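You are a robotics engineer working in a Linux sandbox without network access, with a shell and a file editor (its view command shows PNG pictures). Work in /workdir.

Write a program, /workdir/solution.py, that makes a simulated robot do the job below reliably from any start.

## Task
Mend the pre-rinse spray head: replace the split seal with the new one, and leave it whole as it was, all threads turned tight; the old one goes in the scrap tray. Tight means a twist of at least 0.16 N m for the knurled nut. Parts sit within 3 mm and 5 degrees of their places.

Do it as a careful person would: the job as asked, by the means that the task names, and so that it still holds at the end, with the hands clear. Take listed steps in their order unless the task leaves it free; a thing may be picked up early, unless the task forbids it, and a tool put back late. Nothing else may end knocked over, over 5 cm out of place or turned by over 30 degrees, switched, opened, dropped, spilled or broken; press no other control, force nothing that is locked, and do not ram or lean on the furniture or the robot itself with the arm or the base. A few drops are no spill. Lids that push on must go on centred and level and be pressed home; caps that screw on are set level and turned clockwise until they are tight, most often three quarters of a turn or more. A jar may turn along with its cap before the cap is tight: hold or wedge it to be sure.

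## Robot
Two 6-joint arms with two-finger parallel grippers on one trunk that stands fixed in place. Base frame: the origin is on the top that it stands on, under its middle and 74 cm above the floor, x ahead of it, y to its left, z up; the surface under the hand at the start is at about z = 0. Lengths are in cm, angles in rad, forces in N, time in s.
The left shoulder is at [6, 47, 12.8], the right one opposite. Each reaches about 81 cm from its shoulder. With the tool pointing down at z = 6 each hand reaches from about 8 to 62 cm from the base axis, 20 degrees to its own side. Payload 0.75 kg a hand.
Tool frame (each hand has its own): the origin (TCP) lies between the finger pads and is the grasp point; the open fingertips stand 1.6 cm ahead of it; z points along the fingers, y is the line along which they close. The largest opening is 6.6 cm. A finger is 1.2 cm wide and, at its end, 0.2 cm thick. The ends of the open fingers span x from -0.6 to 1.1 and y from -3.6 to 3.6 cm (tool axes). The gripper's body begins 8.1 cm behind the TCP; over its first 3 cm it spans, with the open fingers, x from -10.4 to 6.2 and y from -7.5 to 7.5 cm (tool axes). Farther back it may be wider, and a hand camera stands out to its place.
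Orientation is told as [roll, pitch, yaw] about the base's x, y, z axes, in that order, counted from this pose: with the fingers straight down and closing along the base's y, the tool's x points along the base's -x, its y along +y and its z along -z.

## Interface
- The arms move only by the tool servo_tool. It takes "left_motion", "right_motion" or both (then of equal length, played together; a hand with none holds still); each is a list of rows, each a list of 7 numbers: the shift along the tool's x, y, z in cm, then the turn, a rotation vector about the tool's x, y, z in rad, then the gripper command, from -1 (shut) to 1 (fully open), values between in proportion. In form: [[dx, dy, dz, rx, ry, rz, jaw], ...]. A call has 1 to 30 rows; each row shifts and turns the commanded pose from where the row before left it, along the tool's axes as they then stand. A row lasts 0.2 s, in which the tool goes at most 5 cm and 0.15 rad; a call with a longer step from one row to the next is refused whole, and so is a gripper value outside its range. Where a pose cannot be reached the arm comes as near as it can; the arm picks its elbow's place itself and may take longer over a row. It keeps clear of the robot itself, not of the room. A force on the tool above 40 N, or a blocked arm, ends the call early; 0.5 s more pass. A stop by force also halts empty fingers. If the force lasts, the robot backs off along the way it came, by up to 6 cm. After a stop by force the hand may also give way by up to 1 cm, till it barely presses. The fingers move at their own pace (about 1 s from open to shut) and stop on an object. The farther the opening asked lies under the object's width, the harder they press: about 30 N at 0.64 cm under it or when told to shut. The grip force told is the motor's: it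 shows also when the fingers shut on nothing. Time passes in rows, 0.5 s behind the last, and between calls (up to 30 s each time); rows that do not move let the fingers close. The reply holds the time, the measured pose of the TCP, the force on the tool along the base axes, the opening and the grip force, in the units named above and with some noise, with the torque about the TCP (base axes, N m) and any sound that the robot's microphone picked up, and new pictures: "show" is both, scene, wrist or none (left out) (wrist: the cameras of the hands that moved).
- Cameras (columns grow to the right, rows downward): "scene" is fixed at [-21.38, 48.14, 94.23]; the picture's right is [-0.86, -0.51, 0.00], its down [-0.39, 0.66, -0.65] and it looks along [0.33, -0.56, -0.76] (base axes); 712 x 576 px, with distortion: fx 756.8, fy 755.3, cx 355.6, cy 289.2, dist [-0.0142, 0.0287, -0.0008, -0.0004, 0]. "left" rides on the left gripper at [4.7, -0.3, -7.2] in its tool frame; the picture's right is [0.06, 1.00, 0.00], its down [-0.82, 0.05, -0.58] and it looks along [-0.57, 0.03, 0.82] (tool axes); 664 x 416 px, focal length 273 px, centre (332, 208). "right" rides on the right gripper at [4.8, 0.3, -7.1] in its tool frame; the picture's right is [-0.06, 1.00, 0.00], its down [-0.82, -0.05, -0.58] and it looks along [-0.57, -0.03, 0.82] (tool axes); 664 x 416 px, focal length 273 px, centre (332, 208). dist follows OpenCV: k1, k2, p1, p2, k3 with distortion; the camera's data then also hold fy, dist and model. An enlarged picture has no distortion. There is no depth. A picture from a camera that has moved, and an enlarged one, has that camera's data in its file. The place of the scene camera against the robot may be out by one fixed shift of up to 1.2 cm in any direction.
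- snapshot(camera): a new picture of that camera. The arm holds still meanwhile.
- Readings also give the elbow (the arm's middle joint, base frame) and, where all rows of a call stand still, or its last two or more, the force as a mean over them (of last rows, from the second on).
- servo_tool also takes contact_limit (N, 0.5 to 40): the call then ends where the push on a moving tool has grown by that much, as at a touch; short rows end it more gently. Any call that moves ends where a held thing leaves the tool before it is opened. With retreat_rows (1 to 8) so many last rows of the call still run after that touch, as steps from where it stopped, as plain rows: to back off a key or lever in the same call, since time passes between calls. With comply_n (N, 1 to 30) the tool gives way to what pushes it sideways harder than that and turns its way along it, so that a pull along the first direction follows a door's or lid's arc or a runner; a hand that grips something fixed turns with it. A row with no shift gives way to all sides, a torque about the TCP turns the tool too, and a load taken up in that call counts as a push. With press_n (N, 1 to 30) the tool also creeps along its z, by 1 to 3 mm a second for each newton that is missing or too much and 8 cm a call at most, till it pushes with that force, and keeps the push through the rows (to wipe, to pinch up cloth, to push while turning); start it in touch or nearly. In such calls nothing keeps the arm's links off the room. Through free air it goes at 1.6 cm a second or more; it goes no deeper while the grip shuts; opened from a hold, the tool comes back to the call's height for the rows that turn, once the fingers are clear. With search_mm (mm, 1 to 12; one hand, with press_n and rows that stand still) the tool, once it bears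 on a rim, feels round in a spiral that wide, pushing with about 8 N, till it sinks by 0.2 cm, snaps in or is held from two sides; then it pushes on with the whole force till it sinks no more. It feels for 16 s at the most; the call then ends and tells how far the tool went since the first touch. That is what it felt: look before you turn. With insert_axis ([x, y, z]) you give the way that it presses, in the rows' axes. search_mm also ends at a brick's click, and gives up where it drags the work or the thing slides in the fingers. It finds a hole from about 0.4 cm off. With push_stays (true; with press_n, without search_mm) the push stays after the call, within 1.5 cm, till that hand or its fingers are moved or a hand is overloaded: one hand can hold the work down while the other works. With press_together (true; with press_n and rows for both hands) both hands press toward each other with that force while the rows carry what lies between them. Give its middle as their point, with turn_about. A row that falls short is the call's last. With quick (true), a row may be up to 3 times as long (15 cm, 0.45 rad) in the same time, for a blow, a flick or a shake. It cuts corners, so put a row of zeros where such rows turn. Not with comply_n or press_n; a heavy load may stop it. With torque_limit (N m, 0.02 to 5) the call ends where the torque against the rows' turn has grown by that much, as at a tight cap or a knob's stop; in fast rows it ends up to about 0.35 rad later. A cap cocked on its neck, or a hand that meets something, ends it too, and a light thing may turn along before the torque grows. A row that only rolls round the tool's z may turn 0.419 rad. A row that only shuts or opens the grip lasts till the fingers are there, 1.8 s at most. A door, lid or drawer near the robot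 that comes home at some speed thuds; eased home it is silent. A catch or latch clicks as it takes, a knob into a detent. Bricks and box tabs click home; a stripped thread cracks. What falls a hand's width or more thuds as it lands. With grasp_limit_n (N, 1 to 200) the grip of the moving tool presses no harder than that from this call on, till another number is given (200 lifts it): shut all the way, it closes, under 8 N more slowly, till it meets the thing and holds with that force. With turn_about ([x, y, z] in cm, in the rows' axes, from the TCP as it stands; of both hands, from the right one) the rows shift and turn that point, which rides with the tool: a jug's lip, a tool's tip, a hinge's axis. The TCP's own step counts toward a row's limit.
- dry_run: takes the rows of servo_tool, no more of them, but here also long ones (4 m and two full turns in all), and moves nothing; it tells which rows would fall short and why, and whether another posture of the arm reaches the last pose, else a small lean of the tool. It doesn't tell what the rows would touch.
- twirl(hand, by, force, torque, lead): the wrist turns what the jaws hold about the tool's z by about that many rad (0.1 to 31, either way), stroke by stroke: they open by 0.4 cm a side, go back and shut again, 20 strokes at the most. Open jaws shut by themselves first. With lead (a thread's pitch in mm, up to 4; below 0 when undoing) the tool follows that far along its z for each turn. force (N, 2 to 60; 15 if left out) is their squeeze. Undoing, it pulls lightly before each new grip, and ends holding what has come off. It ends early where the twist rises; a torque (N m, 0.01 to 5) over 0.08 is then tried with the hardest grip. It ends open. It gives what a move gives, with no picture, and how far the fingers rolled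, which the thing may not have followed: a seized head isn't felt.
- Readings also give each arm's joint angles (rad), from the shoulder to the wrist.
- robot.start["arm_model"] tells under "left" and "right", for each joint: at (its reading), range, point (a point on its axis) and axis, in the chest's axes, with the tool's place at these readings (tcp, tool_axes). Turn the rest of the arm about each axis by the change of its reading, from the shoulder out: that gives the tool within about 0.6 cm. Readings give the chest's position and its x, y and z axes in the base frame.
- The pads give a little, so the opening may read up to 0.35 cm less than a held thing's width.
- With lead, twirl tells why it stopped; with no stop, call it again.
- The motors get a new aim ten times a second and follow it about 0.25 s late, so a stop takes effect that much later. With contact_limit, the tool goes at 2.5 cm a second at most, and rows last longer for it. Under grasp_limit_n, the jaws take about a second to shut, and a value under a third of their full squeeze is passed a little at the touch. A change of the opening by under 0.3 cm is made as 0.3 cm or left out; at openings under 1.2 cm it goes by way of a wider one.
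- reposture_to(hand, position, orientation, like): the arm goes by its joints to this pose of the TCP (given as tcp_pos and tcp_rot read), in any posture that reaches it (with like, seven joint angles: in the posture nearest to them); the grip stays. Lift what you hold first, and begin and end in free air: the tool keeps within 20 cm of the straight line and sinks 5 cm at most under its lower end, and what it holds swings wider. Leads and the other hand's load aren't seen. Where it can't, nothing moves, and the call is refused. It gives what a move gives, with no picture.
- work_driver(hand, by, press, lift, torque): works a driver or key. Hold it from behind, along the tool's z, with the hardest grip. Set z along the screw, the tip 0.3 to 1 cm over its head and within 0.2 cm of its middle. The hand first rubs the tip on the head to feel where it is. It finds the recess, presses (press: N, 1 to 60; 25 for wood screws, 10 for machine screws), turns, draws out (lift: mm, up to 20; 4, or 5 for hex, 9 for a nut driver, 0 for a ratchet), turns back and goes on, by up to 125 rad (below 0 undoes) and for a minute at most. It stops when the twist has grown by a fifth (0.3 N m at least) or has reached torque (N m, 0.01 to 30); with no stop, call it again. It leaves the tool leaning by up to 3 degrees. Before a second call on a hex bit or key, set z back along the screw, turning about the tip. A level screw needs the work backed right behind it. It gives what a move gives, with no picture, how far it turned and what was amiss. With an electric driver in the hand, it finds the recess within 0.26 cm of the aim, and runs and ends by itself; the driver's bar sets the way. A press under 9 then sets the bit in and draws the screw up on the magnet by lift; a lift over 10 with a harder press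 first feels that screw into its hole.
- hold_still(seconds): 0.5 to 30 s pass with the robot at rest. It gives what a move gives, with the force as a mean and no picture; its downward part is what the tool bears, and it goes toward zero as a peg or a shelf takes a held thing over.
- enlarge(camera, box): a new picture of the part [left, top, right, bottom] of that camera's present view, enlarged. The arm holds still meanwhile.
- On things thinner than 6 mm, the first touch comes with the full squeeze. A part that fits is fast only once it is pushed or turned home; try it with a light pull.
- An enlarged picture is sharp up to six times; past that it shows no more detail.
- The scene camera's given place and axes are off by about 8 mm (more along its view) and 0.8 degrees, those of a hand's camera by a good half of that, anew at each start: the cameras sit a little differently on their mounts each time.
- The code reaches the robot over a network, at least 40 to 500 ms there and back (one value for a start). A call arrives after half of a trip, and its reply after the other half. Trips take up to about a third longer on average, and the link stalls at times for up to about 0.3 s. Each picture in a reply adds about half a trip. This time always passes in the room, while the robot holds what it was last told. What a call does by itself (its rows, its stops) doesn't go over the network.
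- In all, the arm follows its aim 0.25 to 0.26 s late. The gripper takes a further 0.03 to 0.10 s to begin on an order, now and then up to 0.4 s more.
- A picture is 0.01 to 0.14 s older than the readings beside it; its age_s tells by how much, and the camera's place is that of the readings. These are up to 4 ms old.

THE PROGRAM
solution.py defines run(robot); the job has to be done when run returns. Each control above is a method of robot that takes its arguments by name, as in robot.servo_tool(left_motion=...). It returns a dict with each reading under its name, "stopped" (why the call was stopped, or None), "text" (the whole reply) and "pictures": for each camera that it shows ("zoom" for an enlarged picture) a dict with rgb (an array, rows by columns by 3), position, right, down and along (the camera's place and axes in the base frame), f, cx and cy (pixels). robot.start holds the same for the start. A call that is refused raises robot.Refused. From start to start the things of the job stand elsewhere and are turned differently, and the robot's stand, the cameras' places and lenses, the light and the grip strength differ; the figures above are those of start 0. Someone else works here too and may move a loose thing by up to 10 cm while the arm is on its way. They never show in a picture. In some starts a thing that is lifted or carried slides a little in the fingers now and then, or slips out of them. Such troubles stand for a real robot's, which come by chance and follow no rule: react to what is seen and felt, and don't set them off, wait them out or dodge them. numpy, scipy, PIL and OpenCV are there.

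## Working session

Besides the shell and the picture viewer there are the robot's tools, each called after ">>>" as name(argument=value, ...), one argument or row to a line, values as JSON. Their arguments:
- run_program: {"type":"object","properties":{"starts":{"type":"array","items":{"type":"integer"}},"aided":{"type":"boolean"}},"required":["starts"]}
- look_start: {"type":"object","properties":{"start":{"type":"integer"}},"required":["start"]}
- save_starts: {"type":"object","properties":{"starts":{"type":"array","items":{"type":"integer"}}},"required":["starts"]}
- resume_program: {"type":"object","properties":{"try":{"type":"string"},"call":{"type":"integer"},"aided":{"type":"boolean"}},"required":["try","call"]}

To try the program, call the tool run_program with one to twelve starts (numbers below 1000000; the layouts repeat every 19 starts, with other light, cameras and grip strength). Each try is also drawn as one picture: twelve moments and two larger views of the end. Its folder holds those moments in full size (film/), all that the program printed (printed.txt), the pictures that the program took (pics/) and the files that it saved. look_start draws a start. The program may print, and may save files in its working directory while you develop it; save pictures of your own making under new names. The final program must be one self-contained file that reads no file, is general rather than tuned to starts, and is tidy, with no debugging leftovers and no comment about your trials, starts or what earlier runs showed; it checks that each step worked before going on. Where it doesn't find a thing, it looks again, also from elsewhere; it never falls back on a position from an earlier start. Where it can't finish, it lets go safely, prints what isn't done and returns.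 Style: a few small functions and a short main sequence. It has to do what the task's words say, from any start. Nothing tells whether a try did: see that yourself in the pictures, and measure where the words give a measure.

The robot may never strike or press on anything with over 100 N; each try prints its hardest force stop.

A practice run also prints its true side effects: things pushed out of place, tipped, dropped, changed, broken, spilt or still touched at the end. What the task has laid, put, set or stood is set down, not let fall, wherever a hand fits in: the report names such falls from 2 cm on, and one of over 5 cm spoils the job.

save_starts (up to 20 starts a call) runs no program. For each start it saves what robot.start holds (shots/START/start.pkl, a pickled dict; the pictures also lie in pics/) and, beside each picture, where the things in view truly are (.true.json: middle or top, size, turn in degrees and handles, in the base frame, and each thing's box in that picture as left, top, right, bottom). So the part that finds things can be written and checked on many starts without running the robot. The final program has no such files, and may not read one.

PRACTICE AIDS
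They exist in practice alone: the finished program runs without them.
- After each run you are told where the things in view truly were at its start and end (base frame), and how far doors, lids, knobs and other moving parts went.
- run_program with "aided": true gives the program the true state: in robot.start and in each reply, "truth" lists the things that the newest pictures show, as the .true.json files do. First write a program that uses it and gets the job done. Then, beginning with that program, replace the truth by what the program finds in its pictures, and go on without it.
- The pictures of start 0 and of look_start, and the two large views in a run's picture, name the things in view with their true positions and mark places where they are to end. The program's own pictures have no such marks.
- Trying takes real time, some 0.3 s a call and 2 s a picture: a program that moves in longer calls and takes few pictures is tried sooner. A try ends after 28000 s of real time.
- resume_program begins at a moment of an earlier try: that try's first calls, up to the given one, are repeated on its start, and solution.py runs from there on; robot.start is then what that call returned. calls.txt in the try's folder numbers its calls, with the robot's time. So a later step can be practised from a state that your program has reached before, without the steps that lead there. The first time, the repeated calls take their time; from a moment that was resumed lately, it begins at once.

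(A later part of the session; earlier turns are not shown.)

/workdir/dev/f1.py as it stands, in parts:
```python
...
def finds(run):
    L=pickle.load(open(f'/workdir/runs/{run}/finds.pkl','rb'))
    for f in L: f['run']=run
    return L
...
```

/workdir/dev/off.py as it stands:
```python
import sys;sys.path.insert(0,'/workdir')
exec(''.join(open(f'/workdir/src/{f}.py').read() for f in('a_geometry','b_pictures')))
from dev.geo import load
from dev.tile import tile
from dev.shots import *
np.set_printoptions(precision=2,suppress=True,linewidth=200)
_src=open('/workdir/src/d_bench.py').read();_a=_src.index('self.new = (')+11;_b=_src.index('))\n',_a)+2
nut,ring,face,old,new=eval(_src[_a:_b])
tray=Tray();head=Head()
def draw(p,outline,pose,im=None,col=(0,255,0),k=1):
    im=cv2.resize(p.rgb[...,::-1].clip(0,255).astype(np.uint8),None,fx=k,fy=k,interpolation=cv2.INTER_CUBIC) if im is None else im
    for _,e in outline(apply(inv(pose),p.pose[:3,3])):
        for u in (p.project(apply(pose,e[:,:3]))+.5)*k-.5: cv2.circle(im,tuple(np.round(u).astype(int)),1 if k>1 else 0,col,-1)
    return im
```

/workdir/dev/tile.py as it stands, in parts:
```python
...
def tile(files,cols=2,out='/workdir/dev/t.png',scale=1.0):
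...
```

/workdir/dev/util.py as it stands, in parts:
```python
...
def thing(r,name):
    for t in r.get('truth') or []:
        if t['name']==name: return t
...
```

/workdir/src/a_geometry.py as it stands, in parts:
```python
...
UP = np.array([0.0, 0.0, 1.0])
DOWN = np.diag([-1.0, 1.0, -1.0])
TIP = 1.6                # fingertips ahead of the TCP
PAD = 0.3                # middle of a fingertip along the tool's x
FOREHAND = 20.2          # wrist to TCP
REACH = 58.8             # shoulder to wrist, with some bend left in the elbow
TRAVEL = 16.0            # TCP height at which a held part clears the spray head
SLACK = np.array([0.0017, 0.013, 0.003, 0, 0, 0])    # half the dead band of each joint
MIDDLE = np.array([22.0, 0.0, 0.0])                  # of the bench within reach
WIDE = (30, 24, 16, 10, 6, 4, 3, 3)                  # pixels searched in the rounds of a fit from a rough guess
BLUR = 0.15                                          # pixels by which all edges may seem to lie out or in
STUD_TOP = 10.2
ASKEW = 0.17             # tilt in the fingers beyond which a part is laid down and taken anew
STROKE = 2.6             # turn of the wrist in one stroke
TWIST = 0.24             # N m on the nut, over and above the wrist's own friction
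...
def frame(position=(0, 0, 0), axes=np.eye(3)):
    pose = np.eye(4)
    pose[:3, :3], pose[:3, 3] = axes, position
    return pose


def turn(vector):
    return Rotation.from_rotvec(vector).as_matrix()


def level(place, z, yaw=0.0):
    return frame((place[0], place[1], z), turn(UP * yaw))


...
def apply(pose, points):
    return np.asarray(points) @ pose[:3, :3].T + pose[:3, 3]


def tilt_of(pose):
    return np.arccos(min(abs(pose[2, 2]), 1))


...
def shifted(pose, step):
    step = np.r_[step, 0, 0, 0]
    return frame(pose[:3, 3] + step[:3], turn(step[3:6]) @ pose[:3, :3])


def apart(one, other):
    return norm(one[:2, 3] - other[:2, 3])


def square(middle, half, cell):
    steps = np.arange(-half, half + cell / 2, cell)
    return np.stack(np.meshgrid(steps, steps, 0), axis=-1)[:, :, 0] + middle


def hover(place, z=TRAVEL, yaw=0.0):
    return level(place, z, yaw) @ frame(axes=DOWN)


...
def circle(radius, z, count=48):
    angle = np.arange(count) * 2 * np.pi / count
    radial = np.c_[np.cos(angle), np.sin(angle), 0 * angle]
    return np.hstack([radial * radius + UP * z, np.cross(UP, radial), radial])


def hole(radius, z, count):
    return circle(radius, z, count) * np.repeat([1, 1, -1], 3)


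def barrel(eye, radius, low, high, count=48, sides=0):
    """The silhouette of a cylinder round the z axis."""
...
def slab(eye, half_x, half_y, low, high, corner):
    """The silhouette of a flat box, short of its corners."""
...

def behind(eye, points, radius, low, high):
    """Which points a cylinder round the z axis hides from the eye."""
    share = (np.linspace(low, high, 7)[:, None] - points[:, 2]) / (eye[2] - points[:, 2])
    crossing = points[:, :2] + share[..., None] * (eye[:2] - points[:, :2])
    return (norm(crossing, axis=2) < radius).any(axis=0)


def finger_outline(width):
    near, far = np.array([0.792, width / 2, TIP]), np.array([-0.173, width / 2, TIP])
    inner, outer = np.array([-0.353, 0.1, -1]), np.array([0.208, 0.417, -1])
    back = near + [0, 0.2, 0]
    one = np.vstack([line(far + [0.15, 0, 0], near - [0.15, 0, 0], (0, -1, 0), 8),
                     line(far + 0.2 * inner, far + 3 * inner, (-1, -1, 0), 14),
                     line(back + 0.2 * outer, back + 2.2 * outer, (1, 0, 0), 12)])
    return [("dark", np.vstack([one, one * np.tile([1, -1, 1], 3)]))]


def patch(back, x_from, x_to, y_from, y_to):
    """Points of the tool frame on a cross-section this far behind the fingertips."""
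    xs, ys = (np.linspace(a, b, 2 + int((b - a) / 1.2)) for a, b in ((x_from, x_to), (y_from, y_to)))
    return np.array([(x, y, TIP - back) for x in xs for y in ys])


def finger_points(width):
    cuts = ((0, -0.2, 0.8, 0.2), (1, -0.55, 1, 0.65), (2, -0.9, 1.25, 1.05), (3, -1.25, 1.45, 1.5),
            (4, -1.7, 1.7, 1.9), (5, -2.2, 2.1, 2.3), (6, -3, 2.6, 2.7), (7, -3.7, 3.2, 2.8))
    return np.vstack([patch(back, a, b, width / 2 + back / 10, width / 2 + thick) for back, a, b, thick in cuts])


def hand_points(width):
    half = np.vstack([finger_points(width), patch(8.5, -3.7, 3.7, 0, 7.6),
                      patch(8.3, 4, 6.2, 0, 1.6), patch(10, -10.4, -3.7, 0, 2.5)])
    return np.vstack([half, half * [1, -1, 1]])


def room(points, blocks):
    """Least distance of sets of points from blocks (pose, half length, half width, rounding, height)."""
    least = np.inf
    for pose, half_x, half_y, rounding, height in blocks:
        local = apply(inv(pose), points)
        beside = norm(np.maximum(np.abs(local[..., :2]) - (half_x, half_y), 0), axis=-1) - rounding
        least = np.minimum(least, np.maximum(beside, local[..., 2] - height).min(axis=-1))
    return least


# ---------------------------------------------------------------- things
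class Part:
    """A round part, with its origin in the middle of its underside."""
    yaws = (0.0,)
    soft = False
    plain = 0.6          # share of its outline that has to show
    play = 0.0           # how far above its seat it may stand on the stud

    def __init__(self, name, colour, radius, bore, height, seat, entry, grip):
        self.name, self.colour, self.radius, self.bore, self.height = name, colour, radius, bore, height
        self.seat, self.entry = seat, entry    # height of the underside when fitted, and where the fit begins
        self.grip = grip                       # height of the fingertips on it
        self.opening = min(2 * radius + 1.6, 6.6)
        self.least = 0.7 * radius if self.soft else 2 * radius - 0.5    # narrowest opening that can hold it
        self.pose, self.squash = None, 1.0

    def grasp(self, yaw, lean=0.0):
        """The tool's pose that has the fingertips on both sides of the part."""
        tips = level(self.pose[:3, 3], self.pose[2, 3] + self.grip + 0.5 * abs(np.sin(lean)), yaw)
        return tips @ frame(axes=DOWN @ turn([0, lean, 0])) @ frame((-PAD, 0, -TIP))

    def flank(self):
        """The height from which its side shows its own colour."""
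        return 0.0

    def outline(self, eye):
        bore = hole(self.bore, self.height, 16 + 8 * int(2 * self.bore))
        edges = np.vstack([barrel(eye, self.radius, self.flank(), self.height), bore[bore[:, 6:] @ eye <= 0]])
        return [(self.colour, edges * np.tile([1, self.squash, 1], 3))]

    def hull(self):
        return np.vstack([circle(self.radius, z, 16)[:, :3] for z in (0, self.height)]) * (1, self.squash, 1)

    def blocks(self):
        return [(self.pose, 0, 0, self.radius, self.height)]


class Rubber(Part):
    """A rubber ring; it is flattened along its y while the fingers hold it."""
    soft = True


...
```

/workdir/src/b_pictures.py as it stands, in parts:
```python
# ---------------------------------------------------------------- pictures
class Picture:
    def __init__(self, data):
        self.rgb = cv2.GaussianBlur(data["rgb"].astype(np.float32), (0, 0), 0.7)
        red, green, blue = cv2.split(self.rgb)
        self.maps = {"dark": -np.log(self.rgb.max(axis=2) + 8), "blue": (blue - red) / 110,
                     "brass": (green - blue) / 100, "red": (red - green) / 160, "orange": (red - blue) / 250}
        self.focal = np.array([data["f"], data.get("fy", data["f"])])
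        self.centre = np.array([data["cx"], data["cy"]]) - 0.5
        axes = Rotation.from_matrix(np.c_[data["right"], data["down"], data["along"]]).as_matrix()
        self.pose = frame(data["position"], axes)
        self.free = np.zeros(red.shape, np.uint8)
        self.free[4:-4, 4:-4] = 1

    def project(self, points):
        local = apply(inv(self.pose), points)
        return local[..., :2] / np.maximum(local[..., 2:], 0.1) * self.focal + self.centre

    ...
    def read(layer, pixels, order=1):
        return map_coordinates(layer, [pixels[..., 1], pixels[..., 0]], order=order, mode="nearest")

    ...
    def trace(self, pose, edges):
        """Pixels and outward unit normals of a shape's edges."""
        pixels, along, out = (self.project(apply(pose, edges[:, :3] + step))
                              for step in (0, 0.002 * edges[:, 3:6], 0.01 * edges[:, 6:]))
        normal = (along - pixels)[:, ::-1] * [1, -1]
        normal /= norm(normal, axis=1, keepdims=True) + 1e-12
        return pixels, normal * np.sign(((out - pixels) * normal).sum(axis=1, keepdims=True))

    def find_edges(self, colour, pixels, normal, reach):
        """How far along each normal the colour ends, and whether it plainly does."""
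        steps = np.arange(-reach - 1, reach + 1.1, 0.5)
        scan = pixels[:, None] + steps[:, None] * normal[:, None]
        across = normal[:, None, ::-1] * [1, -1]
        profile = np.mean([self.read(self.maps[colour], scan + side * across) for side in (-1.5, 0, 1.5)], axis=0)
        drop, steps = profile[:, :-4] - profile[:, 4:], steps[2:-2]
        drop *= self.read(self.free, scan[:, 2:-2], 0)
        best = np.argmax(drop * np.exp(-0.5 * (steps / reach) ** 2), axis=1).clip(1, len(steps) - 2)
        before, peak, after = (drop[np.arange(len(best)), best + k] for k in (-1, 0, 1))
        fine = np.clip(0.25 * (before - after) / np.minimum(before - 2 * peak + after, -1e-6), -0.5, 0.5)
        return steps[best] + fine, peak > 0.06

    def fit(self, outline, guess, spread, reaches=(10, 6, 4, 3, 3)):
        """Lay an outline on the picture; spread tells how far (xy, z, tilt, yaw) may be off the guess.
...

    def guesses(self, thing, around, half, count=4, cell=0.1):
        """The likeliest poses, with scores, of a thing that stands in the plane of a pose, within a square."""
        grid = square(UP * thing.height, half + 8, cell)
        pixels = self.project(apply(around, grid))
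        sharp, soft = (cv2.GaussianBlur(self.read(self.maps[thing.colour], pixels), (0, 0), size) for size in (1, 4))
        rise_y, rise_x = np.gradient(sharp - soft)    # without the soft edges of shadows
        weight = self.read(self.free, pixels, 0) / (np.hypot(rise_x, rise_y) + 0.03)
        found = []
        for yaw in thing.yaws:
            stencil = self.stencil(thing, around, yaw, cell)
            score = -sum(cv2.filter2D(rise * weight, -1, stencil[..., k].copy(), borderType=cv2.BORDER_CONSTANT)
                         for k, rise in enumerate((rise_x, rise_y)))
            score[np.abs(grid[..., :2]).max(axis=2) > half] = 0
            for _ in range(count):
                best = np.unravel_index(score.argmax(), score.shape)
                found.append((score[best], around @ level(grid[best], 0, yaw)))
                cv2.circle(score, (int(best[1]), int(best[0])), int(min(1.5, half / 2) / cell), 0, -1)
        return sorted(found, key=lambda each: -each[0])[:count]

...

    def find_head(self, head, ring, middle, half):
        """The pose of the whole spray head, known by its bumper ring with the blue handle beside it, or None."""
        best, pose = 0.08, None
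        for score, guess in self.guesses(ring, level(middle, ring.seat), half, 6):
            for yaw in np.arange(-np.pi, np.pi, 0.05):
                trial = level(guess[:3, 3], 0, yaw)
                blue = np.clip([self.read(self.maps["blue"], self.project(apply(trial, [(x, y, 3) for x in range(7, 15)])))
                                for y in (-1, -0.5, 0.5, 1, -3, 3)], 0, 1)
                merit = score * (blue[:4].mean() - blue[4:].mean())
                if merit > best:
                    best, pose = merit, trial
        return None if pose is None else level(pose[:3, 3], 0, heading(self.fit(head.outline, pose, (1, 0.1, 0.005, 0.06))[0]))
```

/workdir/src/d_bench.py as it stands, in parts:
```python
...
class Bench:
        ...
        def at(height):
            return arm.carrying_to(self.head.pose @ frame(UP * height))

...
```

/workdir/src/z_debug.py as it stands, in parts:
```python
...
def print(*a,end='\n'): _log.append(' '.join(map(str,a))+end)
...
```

View /workdir/dev/t.png

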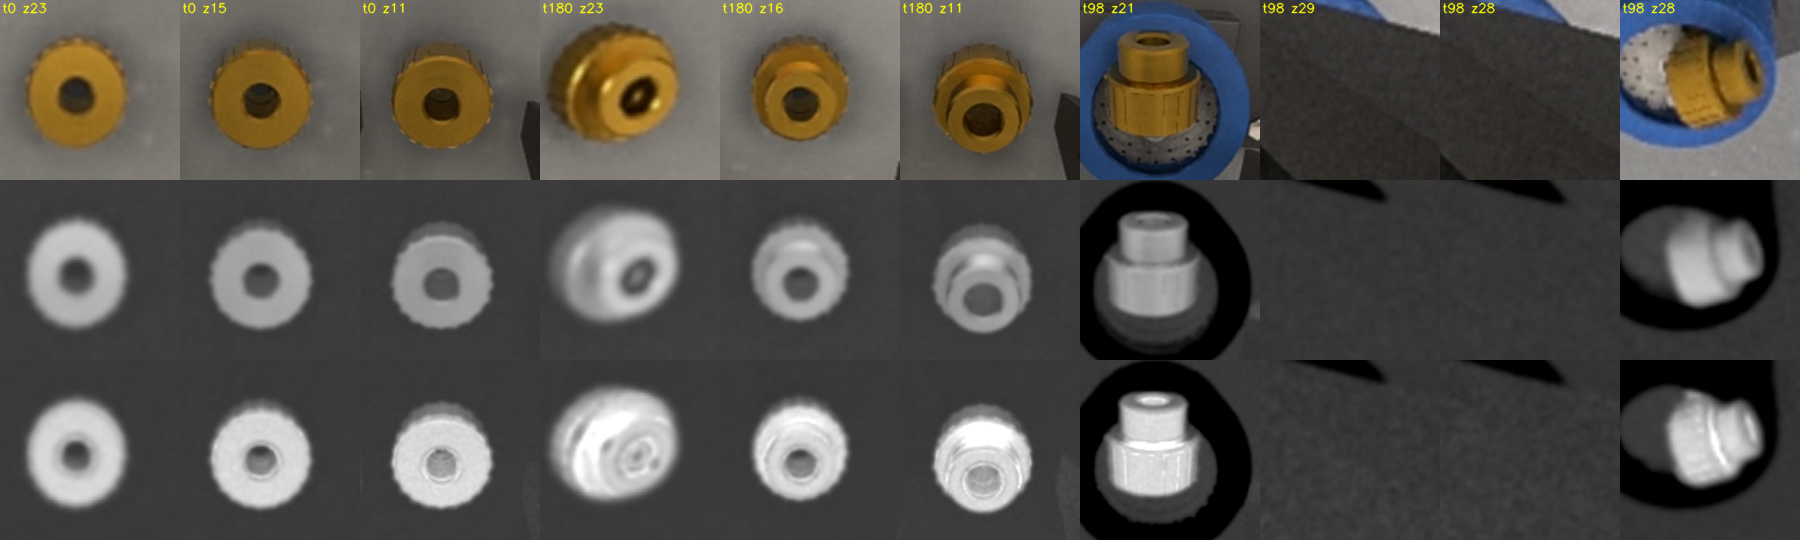

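```bash
cd /workdir && cp -r src src_036 && python3 - <<'E'
from dev.ed import *
# ---------------- geometry
sub('a_geometry',
("""REACH = 58.8 ""","""LIMB = 30.3              # upper arm and forearm
REACH = 58.8 """),
("""MIDDLE = np""","""PLAY = np.array([0.05, 0.02, 0.02, 0.05, 0.05, 0.05, 1, 1, 0.3])    # how far each joint and the base may be misread
MIDDLE = np"""),
("""STUD_TOP = 10.2
""","""STUD_TOP = 10.2
LEAN = 0.75              # of the hand at the most, to right a part that has tumbled
"""),
("""    return np.arccos(min(abs(pose[2, 2]), 1))
""","""    return np.arccos(np.clip(pose[2, 2], -1, 1))


def slant(held):
    \"\"\"The lean that the hand needs to have a part upright, from the part's pose in the tool frame.\"\"\"
    return np.arctan2(held[0, 2], -held[2, 2])
"""),
("""def hover(place, z=TRAVEL, yaw=0.0):
    return level(place, z, yaw) @ frame(axes=DOWN)
""","""def hover(place, z=TRAVEL, yaw=0.0, lean=0.0):
    return level(place, z, yaw) @ frame(axes=DOWN @ turn([0, lean, 0]))


def backed(tool, height):
    \"\"\"The tool drawn back along its own axis to this height.\"\"\"
    return tool @ frame((0, 0, (height - tool[2, 3]) / tool[2, 2]))
"""))
cut('a_geometry','def behind(','def finger_outline','''def beside(eye, edges, radius, low, high):
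    """The edges whose line of sight misses a cylinder round the z axis."""
    rays = edges[:, :3] + np.linspace(-0.3, 1, 130)[:, None, None] * (eye - edges[:, :3])
    return edges[~((norm(rays[..., :2], axis=2) < radius) & (rays[..., 2] > low) & (rays[..., 2] < high)).any(axis=0)]


def placed(pose, edges):
    return (edges.reshape(-1, 3, 3) @ pose[:3, :3].T).reshape(-1, 9) + np.r_[pose[:3, 3], np.zeros(6)]


''')
cut('a_geometry','def hand_points(','# ---------------------------------------------------------------- things','''def hand_points(width):
    half = np.vstack([finger_points(width), patch(8.5, -3.7, 3.7, 0, 7.6), patch(8.3, 4, 6.2, 0, 1.6),
                      patch(10, -10.4, -3.7, 0, 2.5), patch(15, -5, 5, 0, 5, 2.5), patch(21, -5, 5, 0, 5, 2.5)])
    return np.vstack([half, half * [1, -1, 1]])


def room(points, blocks):
    """Least distance of sets of points from blocks (pose, half length, half width, rounding, height)."""
    least = np.inf
    for pose, half_x, half_y, rounding, height in blocks:
        local = apply(inv(pose), points)
        aside = norm(np.maximum(np.abs(local[..., :2]) - (half_x, half_y), 0), axis=-1) - rounding
        least = np.minimum(least, np.maximum(aside, local[..., 2] - height).min(axis=-1))
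    return least


''')
sub('a_geometry',("def patch(back, x_from, x_to, y_from, y_to):","def patch(back, x_from, x_to, y_from, y_to, cell=1.2):"),("int((b - a) / 1.2)","int((b - a) / cell)"))
cut('a_geometry','class Part:',None,'''class Part:
    """A round part, with its origin in the middle of its underside."""
    stances = [np.eye(4)]    # the turns of it that look different when it stands upright
    tumbles = ()             # tilts and headings at which it can also come to rest
    soft = False
    plain = 0.6              # share of its outline that has to show
    play = 0.0               # how far above its seat it may stand on the stud
    waist = 0.5              # share of its height at which the fingers bear

    def __init__(self, name, colour, radius, bore, height, seat, entry, grip):
        self.name, self.colour, self.radius, self.bore, self.height = name, colour, radius, bore, height
        self.seat, self.entry = seat, entry    # height of the underside when fitted, and where the fit begins
        self.grip = grip                       # height of the fingertips on it
        self.opening = min(2 * radius + 1.6, 6.6)
        self.least = 0.7 * radius if self.soft else 2 * radius - 0.5    # narrowest opening that can hold it
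        self.pose, self.squash = None, 1.0
        self.rests = self.stances + [self.resting(level((0, 0), 0, yaw) @ frame(axes=turn([0, tilt, 0])), np.zeros(3))
                                     for tilt, yaw in self.tumbles]

    def hull(self):
        return np.vstack([circle(self.radius, z, 16)[:, :3] for z in (0, self.height)]) * (1, self.squash, 1)

    def resting(self, pose, place):
        """The pose, shifted so that the part lies on a place."""
        hull = apply(pose, self.hull())
        return shifted(pose, place - np.r_[hull[:, :2].mean(axis=0), hull[:, 2].min()])

    def middle(self):
        return apply(self.pose, UP * self.waist * self.height)

    def extent(self):
        """Its lowest and highest points."""
        return np.percentile(apply(self.pose, self.hull())[:, 2], [0, 100])

    def grasp(self, yaw, lean=0.0):
        """The tool's pose that has the fingertips on both sides of the part."""
        z = max(self.middle()[2] + self.grip - self.waist * self.height, self.extent()[0] + 0.33)
        return hover(self.middle(), z, yaw, lean) @ frame((0.6 * np.sin(lean) - PAD, 0, -TIP))

    def mouth(self, eye):
        """The far rim of the bore, at the end that faces the eye."""
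        rim = hole(self.bore, self.height * (eye[2] > self.height / 2), 16 + 8 * int(2 * self.bore))
        return rim[(rim[:, 6:] @ eye <= 0) & (abs(eye[2]) > 0.5 * norm(eye))]

    def blocks(self):
        return [(level(self.middle(), 0), 0, 0, self.radius, self.extent()[1])]


class Seal(Part):
    """A rubber ring; it is flattened along its y while the fingers hold it."""
    soft = True

    def outline(self, eye):
        edges = np.vstack([barrel(eye, self.radius, 0, self.height, sides=int(2 * self.height) - 1), self.mouth(eye)])
        return [(self.colour, edges * np.tile([1, self.squash, 1], 3))]


class Bumper(Seal):
    tumbles = [(np.pi / 2, yaw) for yaw in np.arange(8) * np.pi / 8]


class Nut(Part):
    """A knurled drum on a narrower collar. Seen end on, the drum's flank only mirrors what is near."""
    tumbles = [(np.pi, 0)] + [(np.pi / 2, yaw) for yaw in np.arange(16) * np.pi / 8]
    play, waist, collar = 0.7, 0.72, 0.9

    def outline(self, eye):
        low, high, sides = self.collar, self.height, 5
        if abs(eye[2]) > 1.2 * norm(eye[:2]):
            low, high, sides = (high, high, 0) if eye[2] > 0 else (low, low, 0)
        drum = beside(eye, barrel(eye, self.radius, low, high, 48, sides), self.collar, 0, self.collar)
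        collar = beside(eye, barrel(eye, self.collar, 0, self.collar, 32, sides), self.radius, self.collar - 0.1, self.height)
        return [(self.colour, np.vstack([drum, collar, self.mouth(eye)]))]


class Face(Part):
    """The chrome disc mirrors whatever is near. It is known by its spray holes, from afar by its bore and rim."""
    stances = [level((0, 0), 0, yaw) for yaw in np.arange(12) * np.pi / 36]

    def outline(self, eye):
        if norm(eye) > 18:
            return [(self.colour, circle(self.bore - 0.05, self.height, 16)), ("any", circle(self.radius, self.height, 32))]
        holes = np.vstack([circle(1.70, self.height, 18), circle(1.35, self.height, 12)]) * np.repeat([1, 0, 0], 3)
        return [(self.colour, (holes[:, None] + circle(0.1, 0, 4)).reshape(-1, 9))]


class Tray:
    name, colour, height, floor, plain = "scrap tray", "orange", 2.5, 0.4, 0.6
    stances = rests = [level((0, 0), 0, yaw) for yaw in np.arange(-8, 8) * np.pi / 16]
    pose = None

    def outline(self, eye):
        return [(self.colour, slab(eye, 6.5, 5.0, 1.2, self.height, 1.2))]

    def blocks(self):
        return [(self.pose, 6.5, 5.0, 0, self.height)]


class Head:
    """The spray head in its vice: origin on the bench under the stud, handle along x."""
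    name, colour, height = "spray head", "dark", 0.638
    handle = frame((0, 0, 2.638), turn([0, np.pi / 2, 0]))
    stances = [np.eye(4)]
    pose = None

    def outline(self, eye):
        plate = slab(eye, 4.5, 7.0, 0, self.height, 0.4)
        plate = plate[(plate[:, 0] < 0) | (np.abs(plate[:, 1]) > 2.2)]
        bolts = [hole(0.53, 1.07, 12) + np.r_[x, y, np.zeros(7)] for x in (-3.2, 3.2) for y in (-5.8, 5.8)]
        grip = placed(self.handle, barrel(apply(inv(self.handle), eye), 1.385, 5.21, 14.84, 16, 16))
        return [(colour, beside(eye, edges, 3.1, 5.5, 9.6))
                for colour, edges in (("dark", np.vstack([plate, *bolts])), ("blue", grip[np.abs(grip[:, 7]) > 0.5]))]

    def blocks(self):
        """The plate, the jaws, the body, the stud, the handle, its lever, and the leaflet that stands beyond it."""
        along, beyond = (self.pose @ frame((x, 0, 0)) for x in (8.5, 37))
        return [(self.pose, 4.5, 7, 0, 0.8), (self.pose, 2.2, 3.1, 0, 5), (self.pose, 0, 0, 2.9, 9.4),
                (self.pose, 0, 0, 0.5, STUD_TOP), (along, 6.5, 0, 1.4, 4), (along, 6.5, 0, 0.6, 7.2), (beyond, 0, 20, 15, 27)]

''')
# ---------------- pictures
sub('b_pictures',
("""        self.focal =""","""        self.maps["any"] = self.maps["dark"]    # for edges that may be darker on either side
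        self.focal ="""),
("""        drop *= self.read(self.free, scan[:, 2:-2], 0)
""","""        drop = (np.abs(drop) if colour == "any" else drop) * self.read(self.free, scan[:, 2:-2], 0)
"""))
cut('b_pictures','    def guesses(','    def find_head','''    def guesses(self, thing, around, half, stances=None, count=4):
        """The likeliest poses, with scores, of a thing that stands on the plane of a pose, within a square."""
        grid = square(UP * thing.height, half + 8, CELL)
        pixels = self.project(apply(around, grid))
        sharp, soft = (cv2.GaussianBlur(self.read(self.maps[thing.colour], pixels), (0, 0), size) for size in (1, 4))
        rise_y, rise_x = np.gradient(sharp - soft)    # without the soft edges of shadows
        weight = self.read(self.free, pixels, 0) / (np.hypot(rise_x, rise_y) + 0.03)
        found = []
        for stance in stances or thing.stances:
            stencil = self.stencil(thing, around, stance)
            score = -sum(cv2.filter2D(rise * weight, -1, stencil[..., k].copy(), borderType=cv2.BORDER_CONSTANT)
                         for k, rise in enumerate((rise_x, rise_y)))
            score[np.abs(grid[..., :2]).max(axis=2) > half] = 0
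            for _ in range(count):
                best = np.unravel_index(score.argmax(), score.shape)
                found.append((score[best], around @ level(grid[best], 0) @ stance))
                cv2.circle(score, (int(best[1]), int(best[0])), int(min(1.5, half / 2) / CELL), 0, -1)
        return sorted((each for each in found if each[0] > 0), key=lambda each: -each[0])

    def stencil(self, thing, around, stance):
        """The thing's outline as it falls on the plane of its top: a kernel of outward directions."""
        eye = apply(inv(around), self.pose[:3, 3])
        edges = placed(stance, thing.outline(apply(inv(stance), eye))[0][1])
        flat, along, out = ((point - eye) * (eye[2] - thing.height) / (eye[2] - point[:, 2:]) + eye
                            for point in (edges[:, :3], edges[:, :3] + 0.002 * edges[:, 3:6], edges[:, :3] + 0.01 * edges[:, 6:]))
        cells = np.round(flat[:, :2] / CELL).astype(int)
        size = np.abs(cells).max()
        kernel = np.zeros((2 * size + 1, 2 * size + 1, 2))
        np.add.at(kernel, (cells[:, 1] + size, cells[:, 0] + size), outward(flat[:, :2], along[:, :2], out[:, :2]))
        return kernel / len(edges)

    def choose(self, thing, guesses, spread):
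        """Fit the best few guesses at each place; gives the pose that shows most plainly, or None.

        For each guess, spread tells how far its height and tilt may be off.
        """
        tried, fits = [], []
        for score, guess in guesses:
            if len(tried) < 12 and sum(apart(guess, other) < 2.5 for other in tried) < 4:
                tried.append(guess)
                pose, match = self.fit(thing.outline, guess, (0.5, *spread(guess), 0.2), (5, 4, 3, 2, 2))
                fits += [(score * match ** 4, pose)] * bool(match > thing.plain)
        return max(fits, key=lambda each: each[0], default=(0, None))[1]

    def find(self, thing, around, half, rise, tilt):
        """The pose of a thing that stands near a pose, or None."""
        return self.choose(thing, self.guesses(thing, around, half), lambda guess: (rise, tilt))

''')
sub('b_pictures',
("""        normal = (along - pixels)[:, ::-1] * [1, -1]
        normal /= norm(normal, axis=1, keepdims=True) + 1e-12
        return pixels, normal * np.sign(((out - pixels) * normal).sum(axis=1, keepdims=True))
""","""        return pixels, outward(pixels, along, out)
"""),
("""class Picture:""",'''def outward(points, along, out):
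    """Unit normals of a flat outline, given a step along it and a step out of it from each point."""
    normal = (along - points)[:, ::-1] * [1, -1]
    return normal * np.sign(((out - points) * normal).sum(axis=1, keepdims=True)) / (norm(normal, axis=1, keepdims=True) + 1e-12)


class Picture:'''),
("self.guesses(ring, level(middle, ring.seat), half, 6)","self.guesses(ring, level(middle, ring.seat), half, count=6)"))
sub('a_geometry',("BLUR = 0.15 ","CELL = 0.1                                           # grid of the first guesses\nBLUR = 0.15 "))
E
cat > dev/f4.py <<'E'
from dev.f1 import *
# the seal's outline: which flank and bore leave no tilt bias?
F=[]
for s in range(19,29):
    G=[f for f in finds(f'036_start{s}') if f['name']=='new seal' and f['result'] is not None]
    F+=[('fit',f,pic(f)) for f in G if f['args'][1]==0.4][:1]+[('near',f,pic(f)) for f in G if f['args'][1]==2][-1:]
for low,high,bore,rad in [(0,.9,1.17,1.8),(.15,.9,1.17,1.8),(.3,.9,1.17,1.8),(0,.8,1.17,1.8),(.1,.8,1.17,1.8),(0,.9,1.13,1.8),(0,.9,1.2,1.8),(0.1,.85,1.2,1.8)]:
    new.bore=bore;ol=lambda e:[('red',np.vstack([barrel(e,rad,low,high),new.mouth(e)]))];R={'fit':[],'near':[]}
    for k,f,p in F:
        po,m=p.fit(ol,f['result'],(.5,.5,.1,.1),(5,4,3,2,2));cam=p.pose[:3,3]-po[:3,3];cam[2]=0;cam/=norm(cam)
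        R[k].append([m,np.degrees(po[:3,2]@cam),po[2,3]-f['args'][0][2,3]])
    print(low,high,bore,*[(k,np.mean(v,0).round(2).tolist(),np.std(v,0).round(2).tolist()) for k,v in R.items()])
E
sed -i 's/^nut,ring,face,old,new=eval(_src\[_a:_b\])/Rubber=Seal\nnut,ring,face,old,new=eval(_src[_a:_b].replace("Rubber(\\"bumper","Bumper(\\"bumper"))/' dev/off.py; python3 -m dev.f4
```

```text
0 0.9 1.17 ('fit', [0.99, 4.35, -0.12], [0.02, 2.5, 0.14]) ('near', [1.0, 3.55, -0.03], [0.0, 1.14, 0.04])
0.15 0.9 1.17 ('fit', [1.0, 3.02, -0.08], [0.01, 2.36, 0.16]) ('near', [1.0, 2.64, 0.01], [0.0, 1.12, 0.04])
0.3 0.9 1.17 ('fit', [1.0, 1.92, -0.03], [0.01, 2.02, 0.16]) ('near', [1.0, 2.26, 0.03], [0.0, 1.02, 0.04])
0 0.8 1.17 ('fit', [1.0, 4.6, 0.0], [0.01, 2.25, 0.15]) ('near', [1.0, 4.46, 0.08], [0.0, 1.02, 0.03])
0.1 0.8 1.17 ('fit', [1.0, 3.95, 0.03], [0.01, 2.23, 0.15]) ('near', [1.0, 3.94, 0.1], [0.0, 1.04, 0.04])
0 0.9 1.13 ('fit', [0.96, 7.18, -0.1], [0.02, 2.65, 0.13]) ('near', [0.97, 5.9, -0.04], [0.02, 1.15, 0.03])
0 0.9 1.2 ('fit', [1.0, 1.85, -0.13], [0.01, 2.11, 0.15]) ('near', [1.0, 2.03, -0.04], [0.0, 1.01, 0.03])
0.1 0.85 1.2 ('fit', [1.0, 1.49, -0.04], [0.01, 2.0, 0.16]) ('near', [1.0, 1.98, 0.04], [0.0, 0.97, 0.04])
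```

```bash
cd /workdir && cat src/a_geometry.py
```

```text
"""Mend the pre-rinse spray head: strip it, swap the seal and build it up again.

Lengths are in cm and angles in rad. Poses are 4 x 4 matrices in the base frame.
"""
import re
from contextlib import suppress

import cv2
import numpy as np
from numpy.linalg import inv, norm
from scipy.ndimage import map_coordinates
from scipy.spatial.transform import Rotation

UP = np.array([0.0, 0.0, 1.0])
DOWN = np.diag([-1.0, 1.0, -1.0])
TIP = 1.6                # fingertips ahead of the TCP
PAD = 0.3                # middle of a fingertip along the tool's x
FOREHAND = 20.2          # wrist to TCP
LIMB = 30.3              # upper arm and forearm
REACH = 58.8             # shoulder to wrist, with some bend left in the elbow
TRAVEL = 16.0            # TCP height at which a held part clears the spray head
SLACK = np.array([0.0017, 0.013, 0.003, 0, 0, 0])    # half the dead band of each joint
PLAY = np.array([0.05, 0.02, 0.02, 0.05, 0.05, 0.05, 1, 1, 0.3])    # how far each joint and the base may be misread
MIDDLE = np.array([22.0, 0.0, 0.0])                  # of the bench within reach
WIDE = (30, 24, 16, 10, 6, 4, 3, 3)                  # pixels searched in the rounds of a fit from a rough guess
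CELL = 0.1                                           # grid of the first guesses
BLUR = 0.15                                          # pixels by which all edges may seem to lie out or in
STUD_TOP = 10.2
LEAN = 0.75              # of the hand at the most, to right a part that has tumbled
ASKEW = 0.17             # tilt in the fingers beyond which a part is laid down and taken anew
STROKE = 2.6             # turn of the wrist in one stroke
TWIST = 0.24             # N m on the nut, over and above the wrist's own friction


class Retry(Exception):
    """A step went amiss and can be begun afresh."""


class GiveUp(Exception):
    """The job can't be finished."""


# ---------------------------------------------------------------- geometry
def frame(position=(0, 0, 0), axes=np.eye(3)):
    pose = np.eye(4)
    pose[:3, :3], pose[:3, 3] = axes, position
    return pose


def turn(vector):
    return Rotation.from_rotvec(vector).as_matrix()


def level(place, z, yaw=0.0):
    return frame((place[0], place[1], z), turn(UP * yaw))


def heading(pose):
    return np.arctan2(-pose[0, 1], pose[1, 1])


def apply(pose, points):
    return np.asarray(points) @ pose[:3, :3].T + pose[:3, 3]


def tilt_of(pose):
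    return np.arccos(np.clip(pose[2, 2], -1, 1))


def slant(held):
    """The lean that the hand needs to have a part upright, from the part's pose in the tool frame."""
    return np.arctan2(held[0, 2], -held[2, 2])


def gap(start, end):
    """The shift and the turn, in base axes, that lead from one pose to another."""
    return np.r_[end[:3, 3] - start[:3, 3], Rotation.from_matrix(end[:3, :3] @ start[:3, :3].T).as_rotvec()]


def shifted(pose, step):
    step = np.r_[step, 0, 0, 0]
    return frame(pose[:3, 3] + step[:3], turn(step[3:6]) @ pose[:3, :3])


def apart(one, other):
    return norm(one[:2, 3] - other[:2, 3])


def square(middle, half, cell):
    steps = np.arange(-half, half + cell / 2, cell)
    return np.stack(np.meshgrid(steps, steps, 0), axis=-1)[:, :, 0] + middle


def hover(place, z=TRAVEL, yaw=0.0, lean=0.0):
    return level(place, z, yaw) @ frame(axes=DOWN @ turn([0, lean, 0]))


def backed(tool, height):
    """The tool drawn back along its own axis to this height."""
    return tool @ frame((0, 0, (height - tool[2, 3]) / tool[2, 2]))


# ---------------------------------------------------------------- shapes
# An edge is a row of nine numbers: a point, the tangent there and the way out of the thing.
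def line(start, end, outward, count):
    start, end = np.array(start, float), np.array(end, float)
    return np.hstack([np.linspace(start, end, count), np.tile(end - start, (count, 1)), np.tile(outward, (count, 1))])


def circle(radius, z, count=48):
    angle = np.arange(count) * 2 * np.pi / count
    radial = np.c_[np.cos(angle), np.sin(angle), 0 * angle]
    return np.hstack([radial * radius + UP * z, np.cross(UP, radial), radial])


def hole(radius, z, count):
    return circle(radius, z, count) * np.repeat([1, 1, -1], 3)


def barrel(eye, radius, low, high, count=48, sides=0):
    """The silhouette of a cylinder round the z axis."""
    rim = circle(radius, 0, count)
    facing = rim[:, 6:] @ eye > radius
    rim[:, 2] = np.where(facing == (eye[2] > (low + high) / 2), low, high)
    edges, distance = [rim], norm(eye[:2])
    for sign in (-1, 1) if sides and distance > radius else ():
        angle = np.arctan2(eye[1], eye[0]) + sign * np.arccos(radius / distance)
        radial = np.array([np.cos(angle), np.sin(angle), 0])
        edges.append(line(radial * radius + UP * low, radial * radius + UP * high, radial, sides + 2)[1:-1])
    return np.vstack(edges)


def slab(eye, half_x, half_y, low, high, corner):
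    """The silhouette of a flat box, short of its corners."""
    edges = []
    for normal in np.array([(1, 0, 0), (-1, 0, 0), (0, 1, 0), (0, -1, 0)]):
        half, length = (half_x, half_y - corner) if normal[0] else (half_y, half_x - corner)
        middle = normal * half + UP * (low if eye @ normal > half else high)
        along = np.cross(UP, normal) * length
        edges.append(line(middle - along, middle + along, normal, int(4 * length)))
    return np.vstack(edges)


def beside(eye, edges, radius, low, high):
    """The edges whose line of sight misses a cylinder round the z axis."""
    rays = edges[:, :3] + np.linspace(-0.3, 1, 130)[:, None, None] * (eye - edges[:, :3])
    return edges[~((norm(rays[..., :2], axis=2) < radius) & (rays[..., 2] > low) & (rays[..., 2] < high)).any(axis=0)]


def placed(pose, edges):
    return (edges.reshape(-1, 3, 3) @ pose[:3, :3].T).reshape(-1, 9) + np.r_[pose[:3, 3], np.zeros(6)]


def finger_outline(width):
    near, far = np.array([0.792, width / 2, TIP]), np.array([-0.173, width / 2, TIP])
    inner, outer = np.array([-0.353, 0.1, -1]), np.array([0.208, 0.417, -1])
    back = near + [0, 0.2, 0]
    one = np.vstack([line(far + [0.15, 0, 0], near - [0.15, 0, 0], (0, -1, 0), 8),
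                     line(far + 0.2 * inner, far + 3 * inner, (-1, -1, 0), 14),
                     line(back + 0.2 * outer, back + 2.2 * outer, (1, 0, 0), 12)])
    return [("dark", np.vstack([one, one * np.tile([1, -1, 1], 3)]))]


def patch(back, x_from, x_to, y_from, y_to, cell=1.2):
    """Points of the tool frame on a cross-section this far behind the fingertips."""
    xs, ys = (np.linspace(a, b, 2 + int((b - a) / cell)) for a, b in ((x_from, x_to), (y_from, y_to)))
    return np.array([(x, y, TIP - back) for x in xs for y in ys])


def finger_points(width):
    cuts = ((0, -0.2, 0.8, 0.2), (1, -0.55, 1, 0.65), (2, -0.9, 1.25, 1.05), (3, -1.25, 1.45, 1.5),
            (4, -1.7, 1.7, 1.9), (5, -2.2, 2.1, 2.3), (6, -3, 2.6, 2.7), (7, -3.7, 3.2, 2.8))
    return np.vstack([patch(back, a, b, width / 2 + back / 10, width / 2 + thick) for back, a, b, thick in cuts])


def hand_points(width):
    half = np.vstack([finger_points(width), patch(8.5, -3.7, 3.7, 0, 7.6), patch(8.3, 4, 6.2, 0, 1.6),
                      patch(10, -10.4, -3.7, 0, 2.5), patch(15, -5, 5, 0, 5, 2.5), patch(21, -5, 5, 0, 5, 2.5)])
    return np.vstack([half, half * [1, -1, 1]])


def room(points, blocks):
    """Least distance of sets of points from blocks (pose, half length, half width, rounding, height)."""
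    least = np.inf
    for pose, half_x, half_y, rounding, height in blocks:
        local = apply(inv(pose), points)
        aside = norm(np.maximum(np.abs(local[..., :2]) - (half_x, half_y), 0), axis=-1) - rounding
        least = np.minimum(least, np.maximum(aside, local[..., 2] - height).min(axis=-1))
    return least


# ---------------------------------------------------------------- things
class Part:
    """A round part, with its origin in the middle of its underside."""
    stances = [np.eye(4)]    # the turns of it that look different when it stands upright
    tumbles = ()             # tilts and headings at which it can also come to rest
    soft = False
    plain = 0.6              # share of its outline that has to show
    play = 0.0               # how far above its seat it may stand on the stud
    waist = 0.5              # share of its height at which the fingers bear

    def __init__(self, name, colour, radius, bore, height, seat, entry, grip):
        self.name, self.colour, self.radius, self.bore, self.height = name, colour, radius, bore, height
        self.seat, self.entry = seat, entry    # height of the underside when fitted, and where the fit begins
        self.grip = grip                       # height of the fingertips on it
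        self.opening = min(2 * radius + 1.6, 6.6)
        self.least = 0.7 * radius if self.soft else 2 * radius - 0.5    # narrowest opening that can hold it
        self.pose, self.squash = None, 1.0
        self.rests = self.stances + [self.resting(level((0, 0), 0, yaw) @ frame(axes=turn([0, tilt, 0])), np.zeros(3))
                                     for tilt, yaw in self.tumbles]

    def hull(self):
        return np.vstack([circle(self.radius, z, 16)[:, :3] for z in (0, self.height)]) * (1, self.squash, 1)

    def resting(self, pose, place):
        """The pose, shifted so that the part lies on a place."""
        hull = apply(pose, self.hull())
        return shifted(pose, place - np.r_[hull[:, :2].mean(axis=0), hull[:, 2].min()])

    def middle(self):
        return apply(self.pose, UP * self.waist * self.height)

    def extent(self):
        """Its lowest and highest points."""
        return np.percentile(apply(self.pose, self.hull())[:, 2], [0, 100])

    def grasp(self, yaw, lean=0.0):
        """The tool's pose that has the fingertips on both sides of the part."""
        z = max(self.middle()[2] + self.grip - self.waist * self.height, self.extent()[0] + 0.33)
        return hover(self.middle(), z, yaw, lean) @ frame((0.6 * np.sin(lean) - PAD, 0, -TIP))

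    def mouth(self, eye):
        """The far rim of the bore, at the end that faces the eye."""
        rim = hole(self.bore, self.height * (eye[2] > self.height / 2), 16 + 8 * int(2 * self.bore))
        return rim[(rim[:, 6:] @ eye <= 0) & (abs(eye[2]) > 0.5 * norm(eye))]

    def blocks(self):
        return [(level(self.middle(), 0), 0, 0, self.radius, self.extent()[1])]


class Seal(Part):
    """A rubber ring; it is flattened along its y while the fingers hold it."""
    soft = True

    def outline(self, eye):
        edges = np.vstack([barrel(eye, self.radius, 0, self.height, sides=int(2 * self.height) - 1), self.mouth(eye)])
        return [(self.colour, edges * np.tile([1, self.squash, 1], 3))]


class Bumper(Seal):
    tumbles = [(np.pi / 2, yaw) for yaw in np.arange(8) * np.pi / 8]


class Nut(Part):
    """A knurled drum on a narrower collar. Seen end on, the drum's flank only mirrors what is near."""
    tumbles = [(np.pi, 0)] + [(np.pi / 2, yaw) for yaw in np.arange(16) * np.pi / 8]
    play, waist, collar = 0.7, 0.72, 0.9

    def outline(self, eye):
        low, high, sides = self.collar, self.height, 5
        if abs(eye[2]) > 1.2 * norm(eye[:2]):
            low, high, sides = (high, high, 0) if eye[2] > 0 else (low, low, 0)
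        drum = beside(eye, barrel(eye, self.radius, low, high, 48, sides), self.collar, 0, self.collar)
        collar = beside(eye, barrel(eye, self.collar, 0, self.collar, 32, sides), self.radius, self.collar - 0.1, self.height)
        return [(self.colour, np.vstack([drum, collar, self.mouth(eye)]))]


class Face(Part):
    """The chrome disc mirrors whatever is near. It is known by its spray holes, from afar by its bore and rim."""
    stances = [level((0, 0), 0, yaw) for yaw in np.arange(12) * np.pi / 36]

    def outline(self, eye):
        if norm(eye) > 18:
            return [(self.colour, circle(self.bore - 0.05, self.height, 16)), ("any", circle(self.radius, self.height, 32))]
        holes = np.vstack([circle(1.70, self.height, 18), circle(1.35, self.height, 12)]) * np.repeat([1, 0, 0], 3)
        return [(self.colour, (holes[:, None] + circle(0.1, 0, 4)).reshape(-1, 9))]


class Tray:
    name, colour, height, floor, plain = "scrap tray", "orange", 2.5, 0.4, 0.6
    stances = rests = [level((0, 0), 0, yaw) for yaw in np.arange(-8, 8) * np.pi / 16]
    pose = None

    def outline(self, eye):
        return [(self.colour, slab(eye, 6.5, 5.0, 1.2, self.height, 1.2))]

    def blocks(self):
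        return [(self.pose, 6.5, 5.0, 0, self.height)]


class Head:
    """The spray head in its vice: origin on the bench under the stud, handle along x."""
    name, colour, height = "spray head", "dark", 0.638
    handle = frame((0, 0, 2.638), turn([0, np.pi / 2, 0]))
    stances = [np.eye(4)]
    pose = None

    def outline(self, eye):
        plate = slab(eye, 4.5, 7.0, 0, self.height, 0.4)
        plate = plate[(plate[:, 0] < 0) | (np.abs(plate[:, 1]) > 2.2)]
        bolts = [hole(0.53, 1.07, 12) + np.r_[x, y, np.zeros(7)] for x in (-3.2, 3.2) for y in (-5.8, 5.8)]
        grip = placed(self.handle, barrel(apply(inv(self.handle), eye), 1.385, 5.21, 14.84, 16, 16))
        return [(colour, beside(eye, edges, 3.1, 5.5, 9.6))
                for colour, edges in (("dark", np.vstack([plate, *bolts])), ("blue", grip[np.abs(grip[:, 7]) > 0.5]))]

    def blocks(self):
        """The plate, the jaws, the body, the stud, the handle, its lever, and the leaflet that stands beyond it."""
        along, beyond = (self.pose @ frame((x, 0, 0)) for x in (8.5, 37))
        return [(self.pose, 4.5, 7, 0, 0.8), (self.pose, 2.2, 3.1, 0, 5), (self.pose, 0, 0, 2.9, 9.4),
                (self.pose, 0, 0, 0.5, STUD_TOP), (along, 6.5, 0, 1.4, 4), (along, 6.5, 0, 0.6, 7.2), (beyond, 0, 20, 15, 27)]
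```

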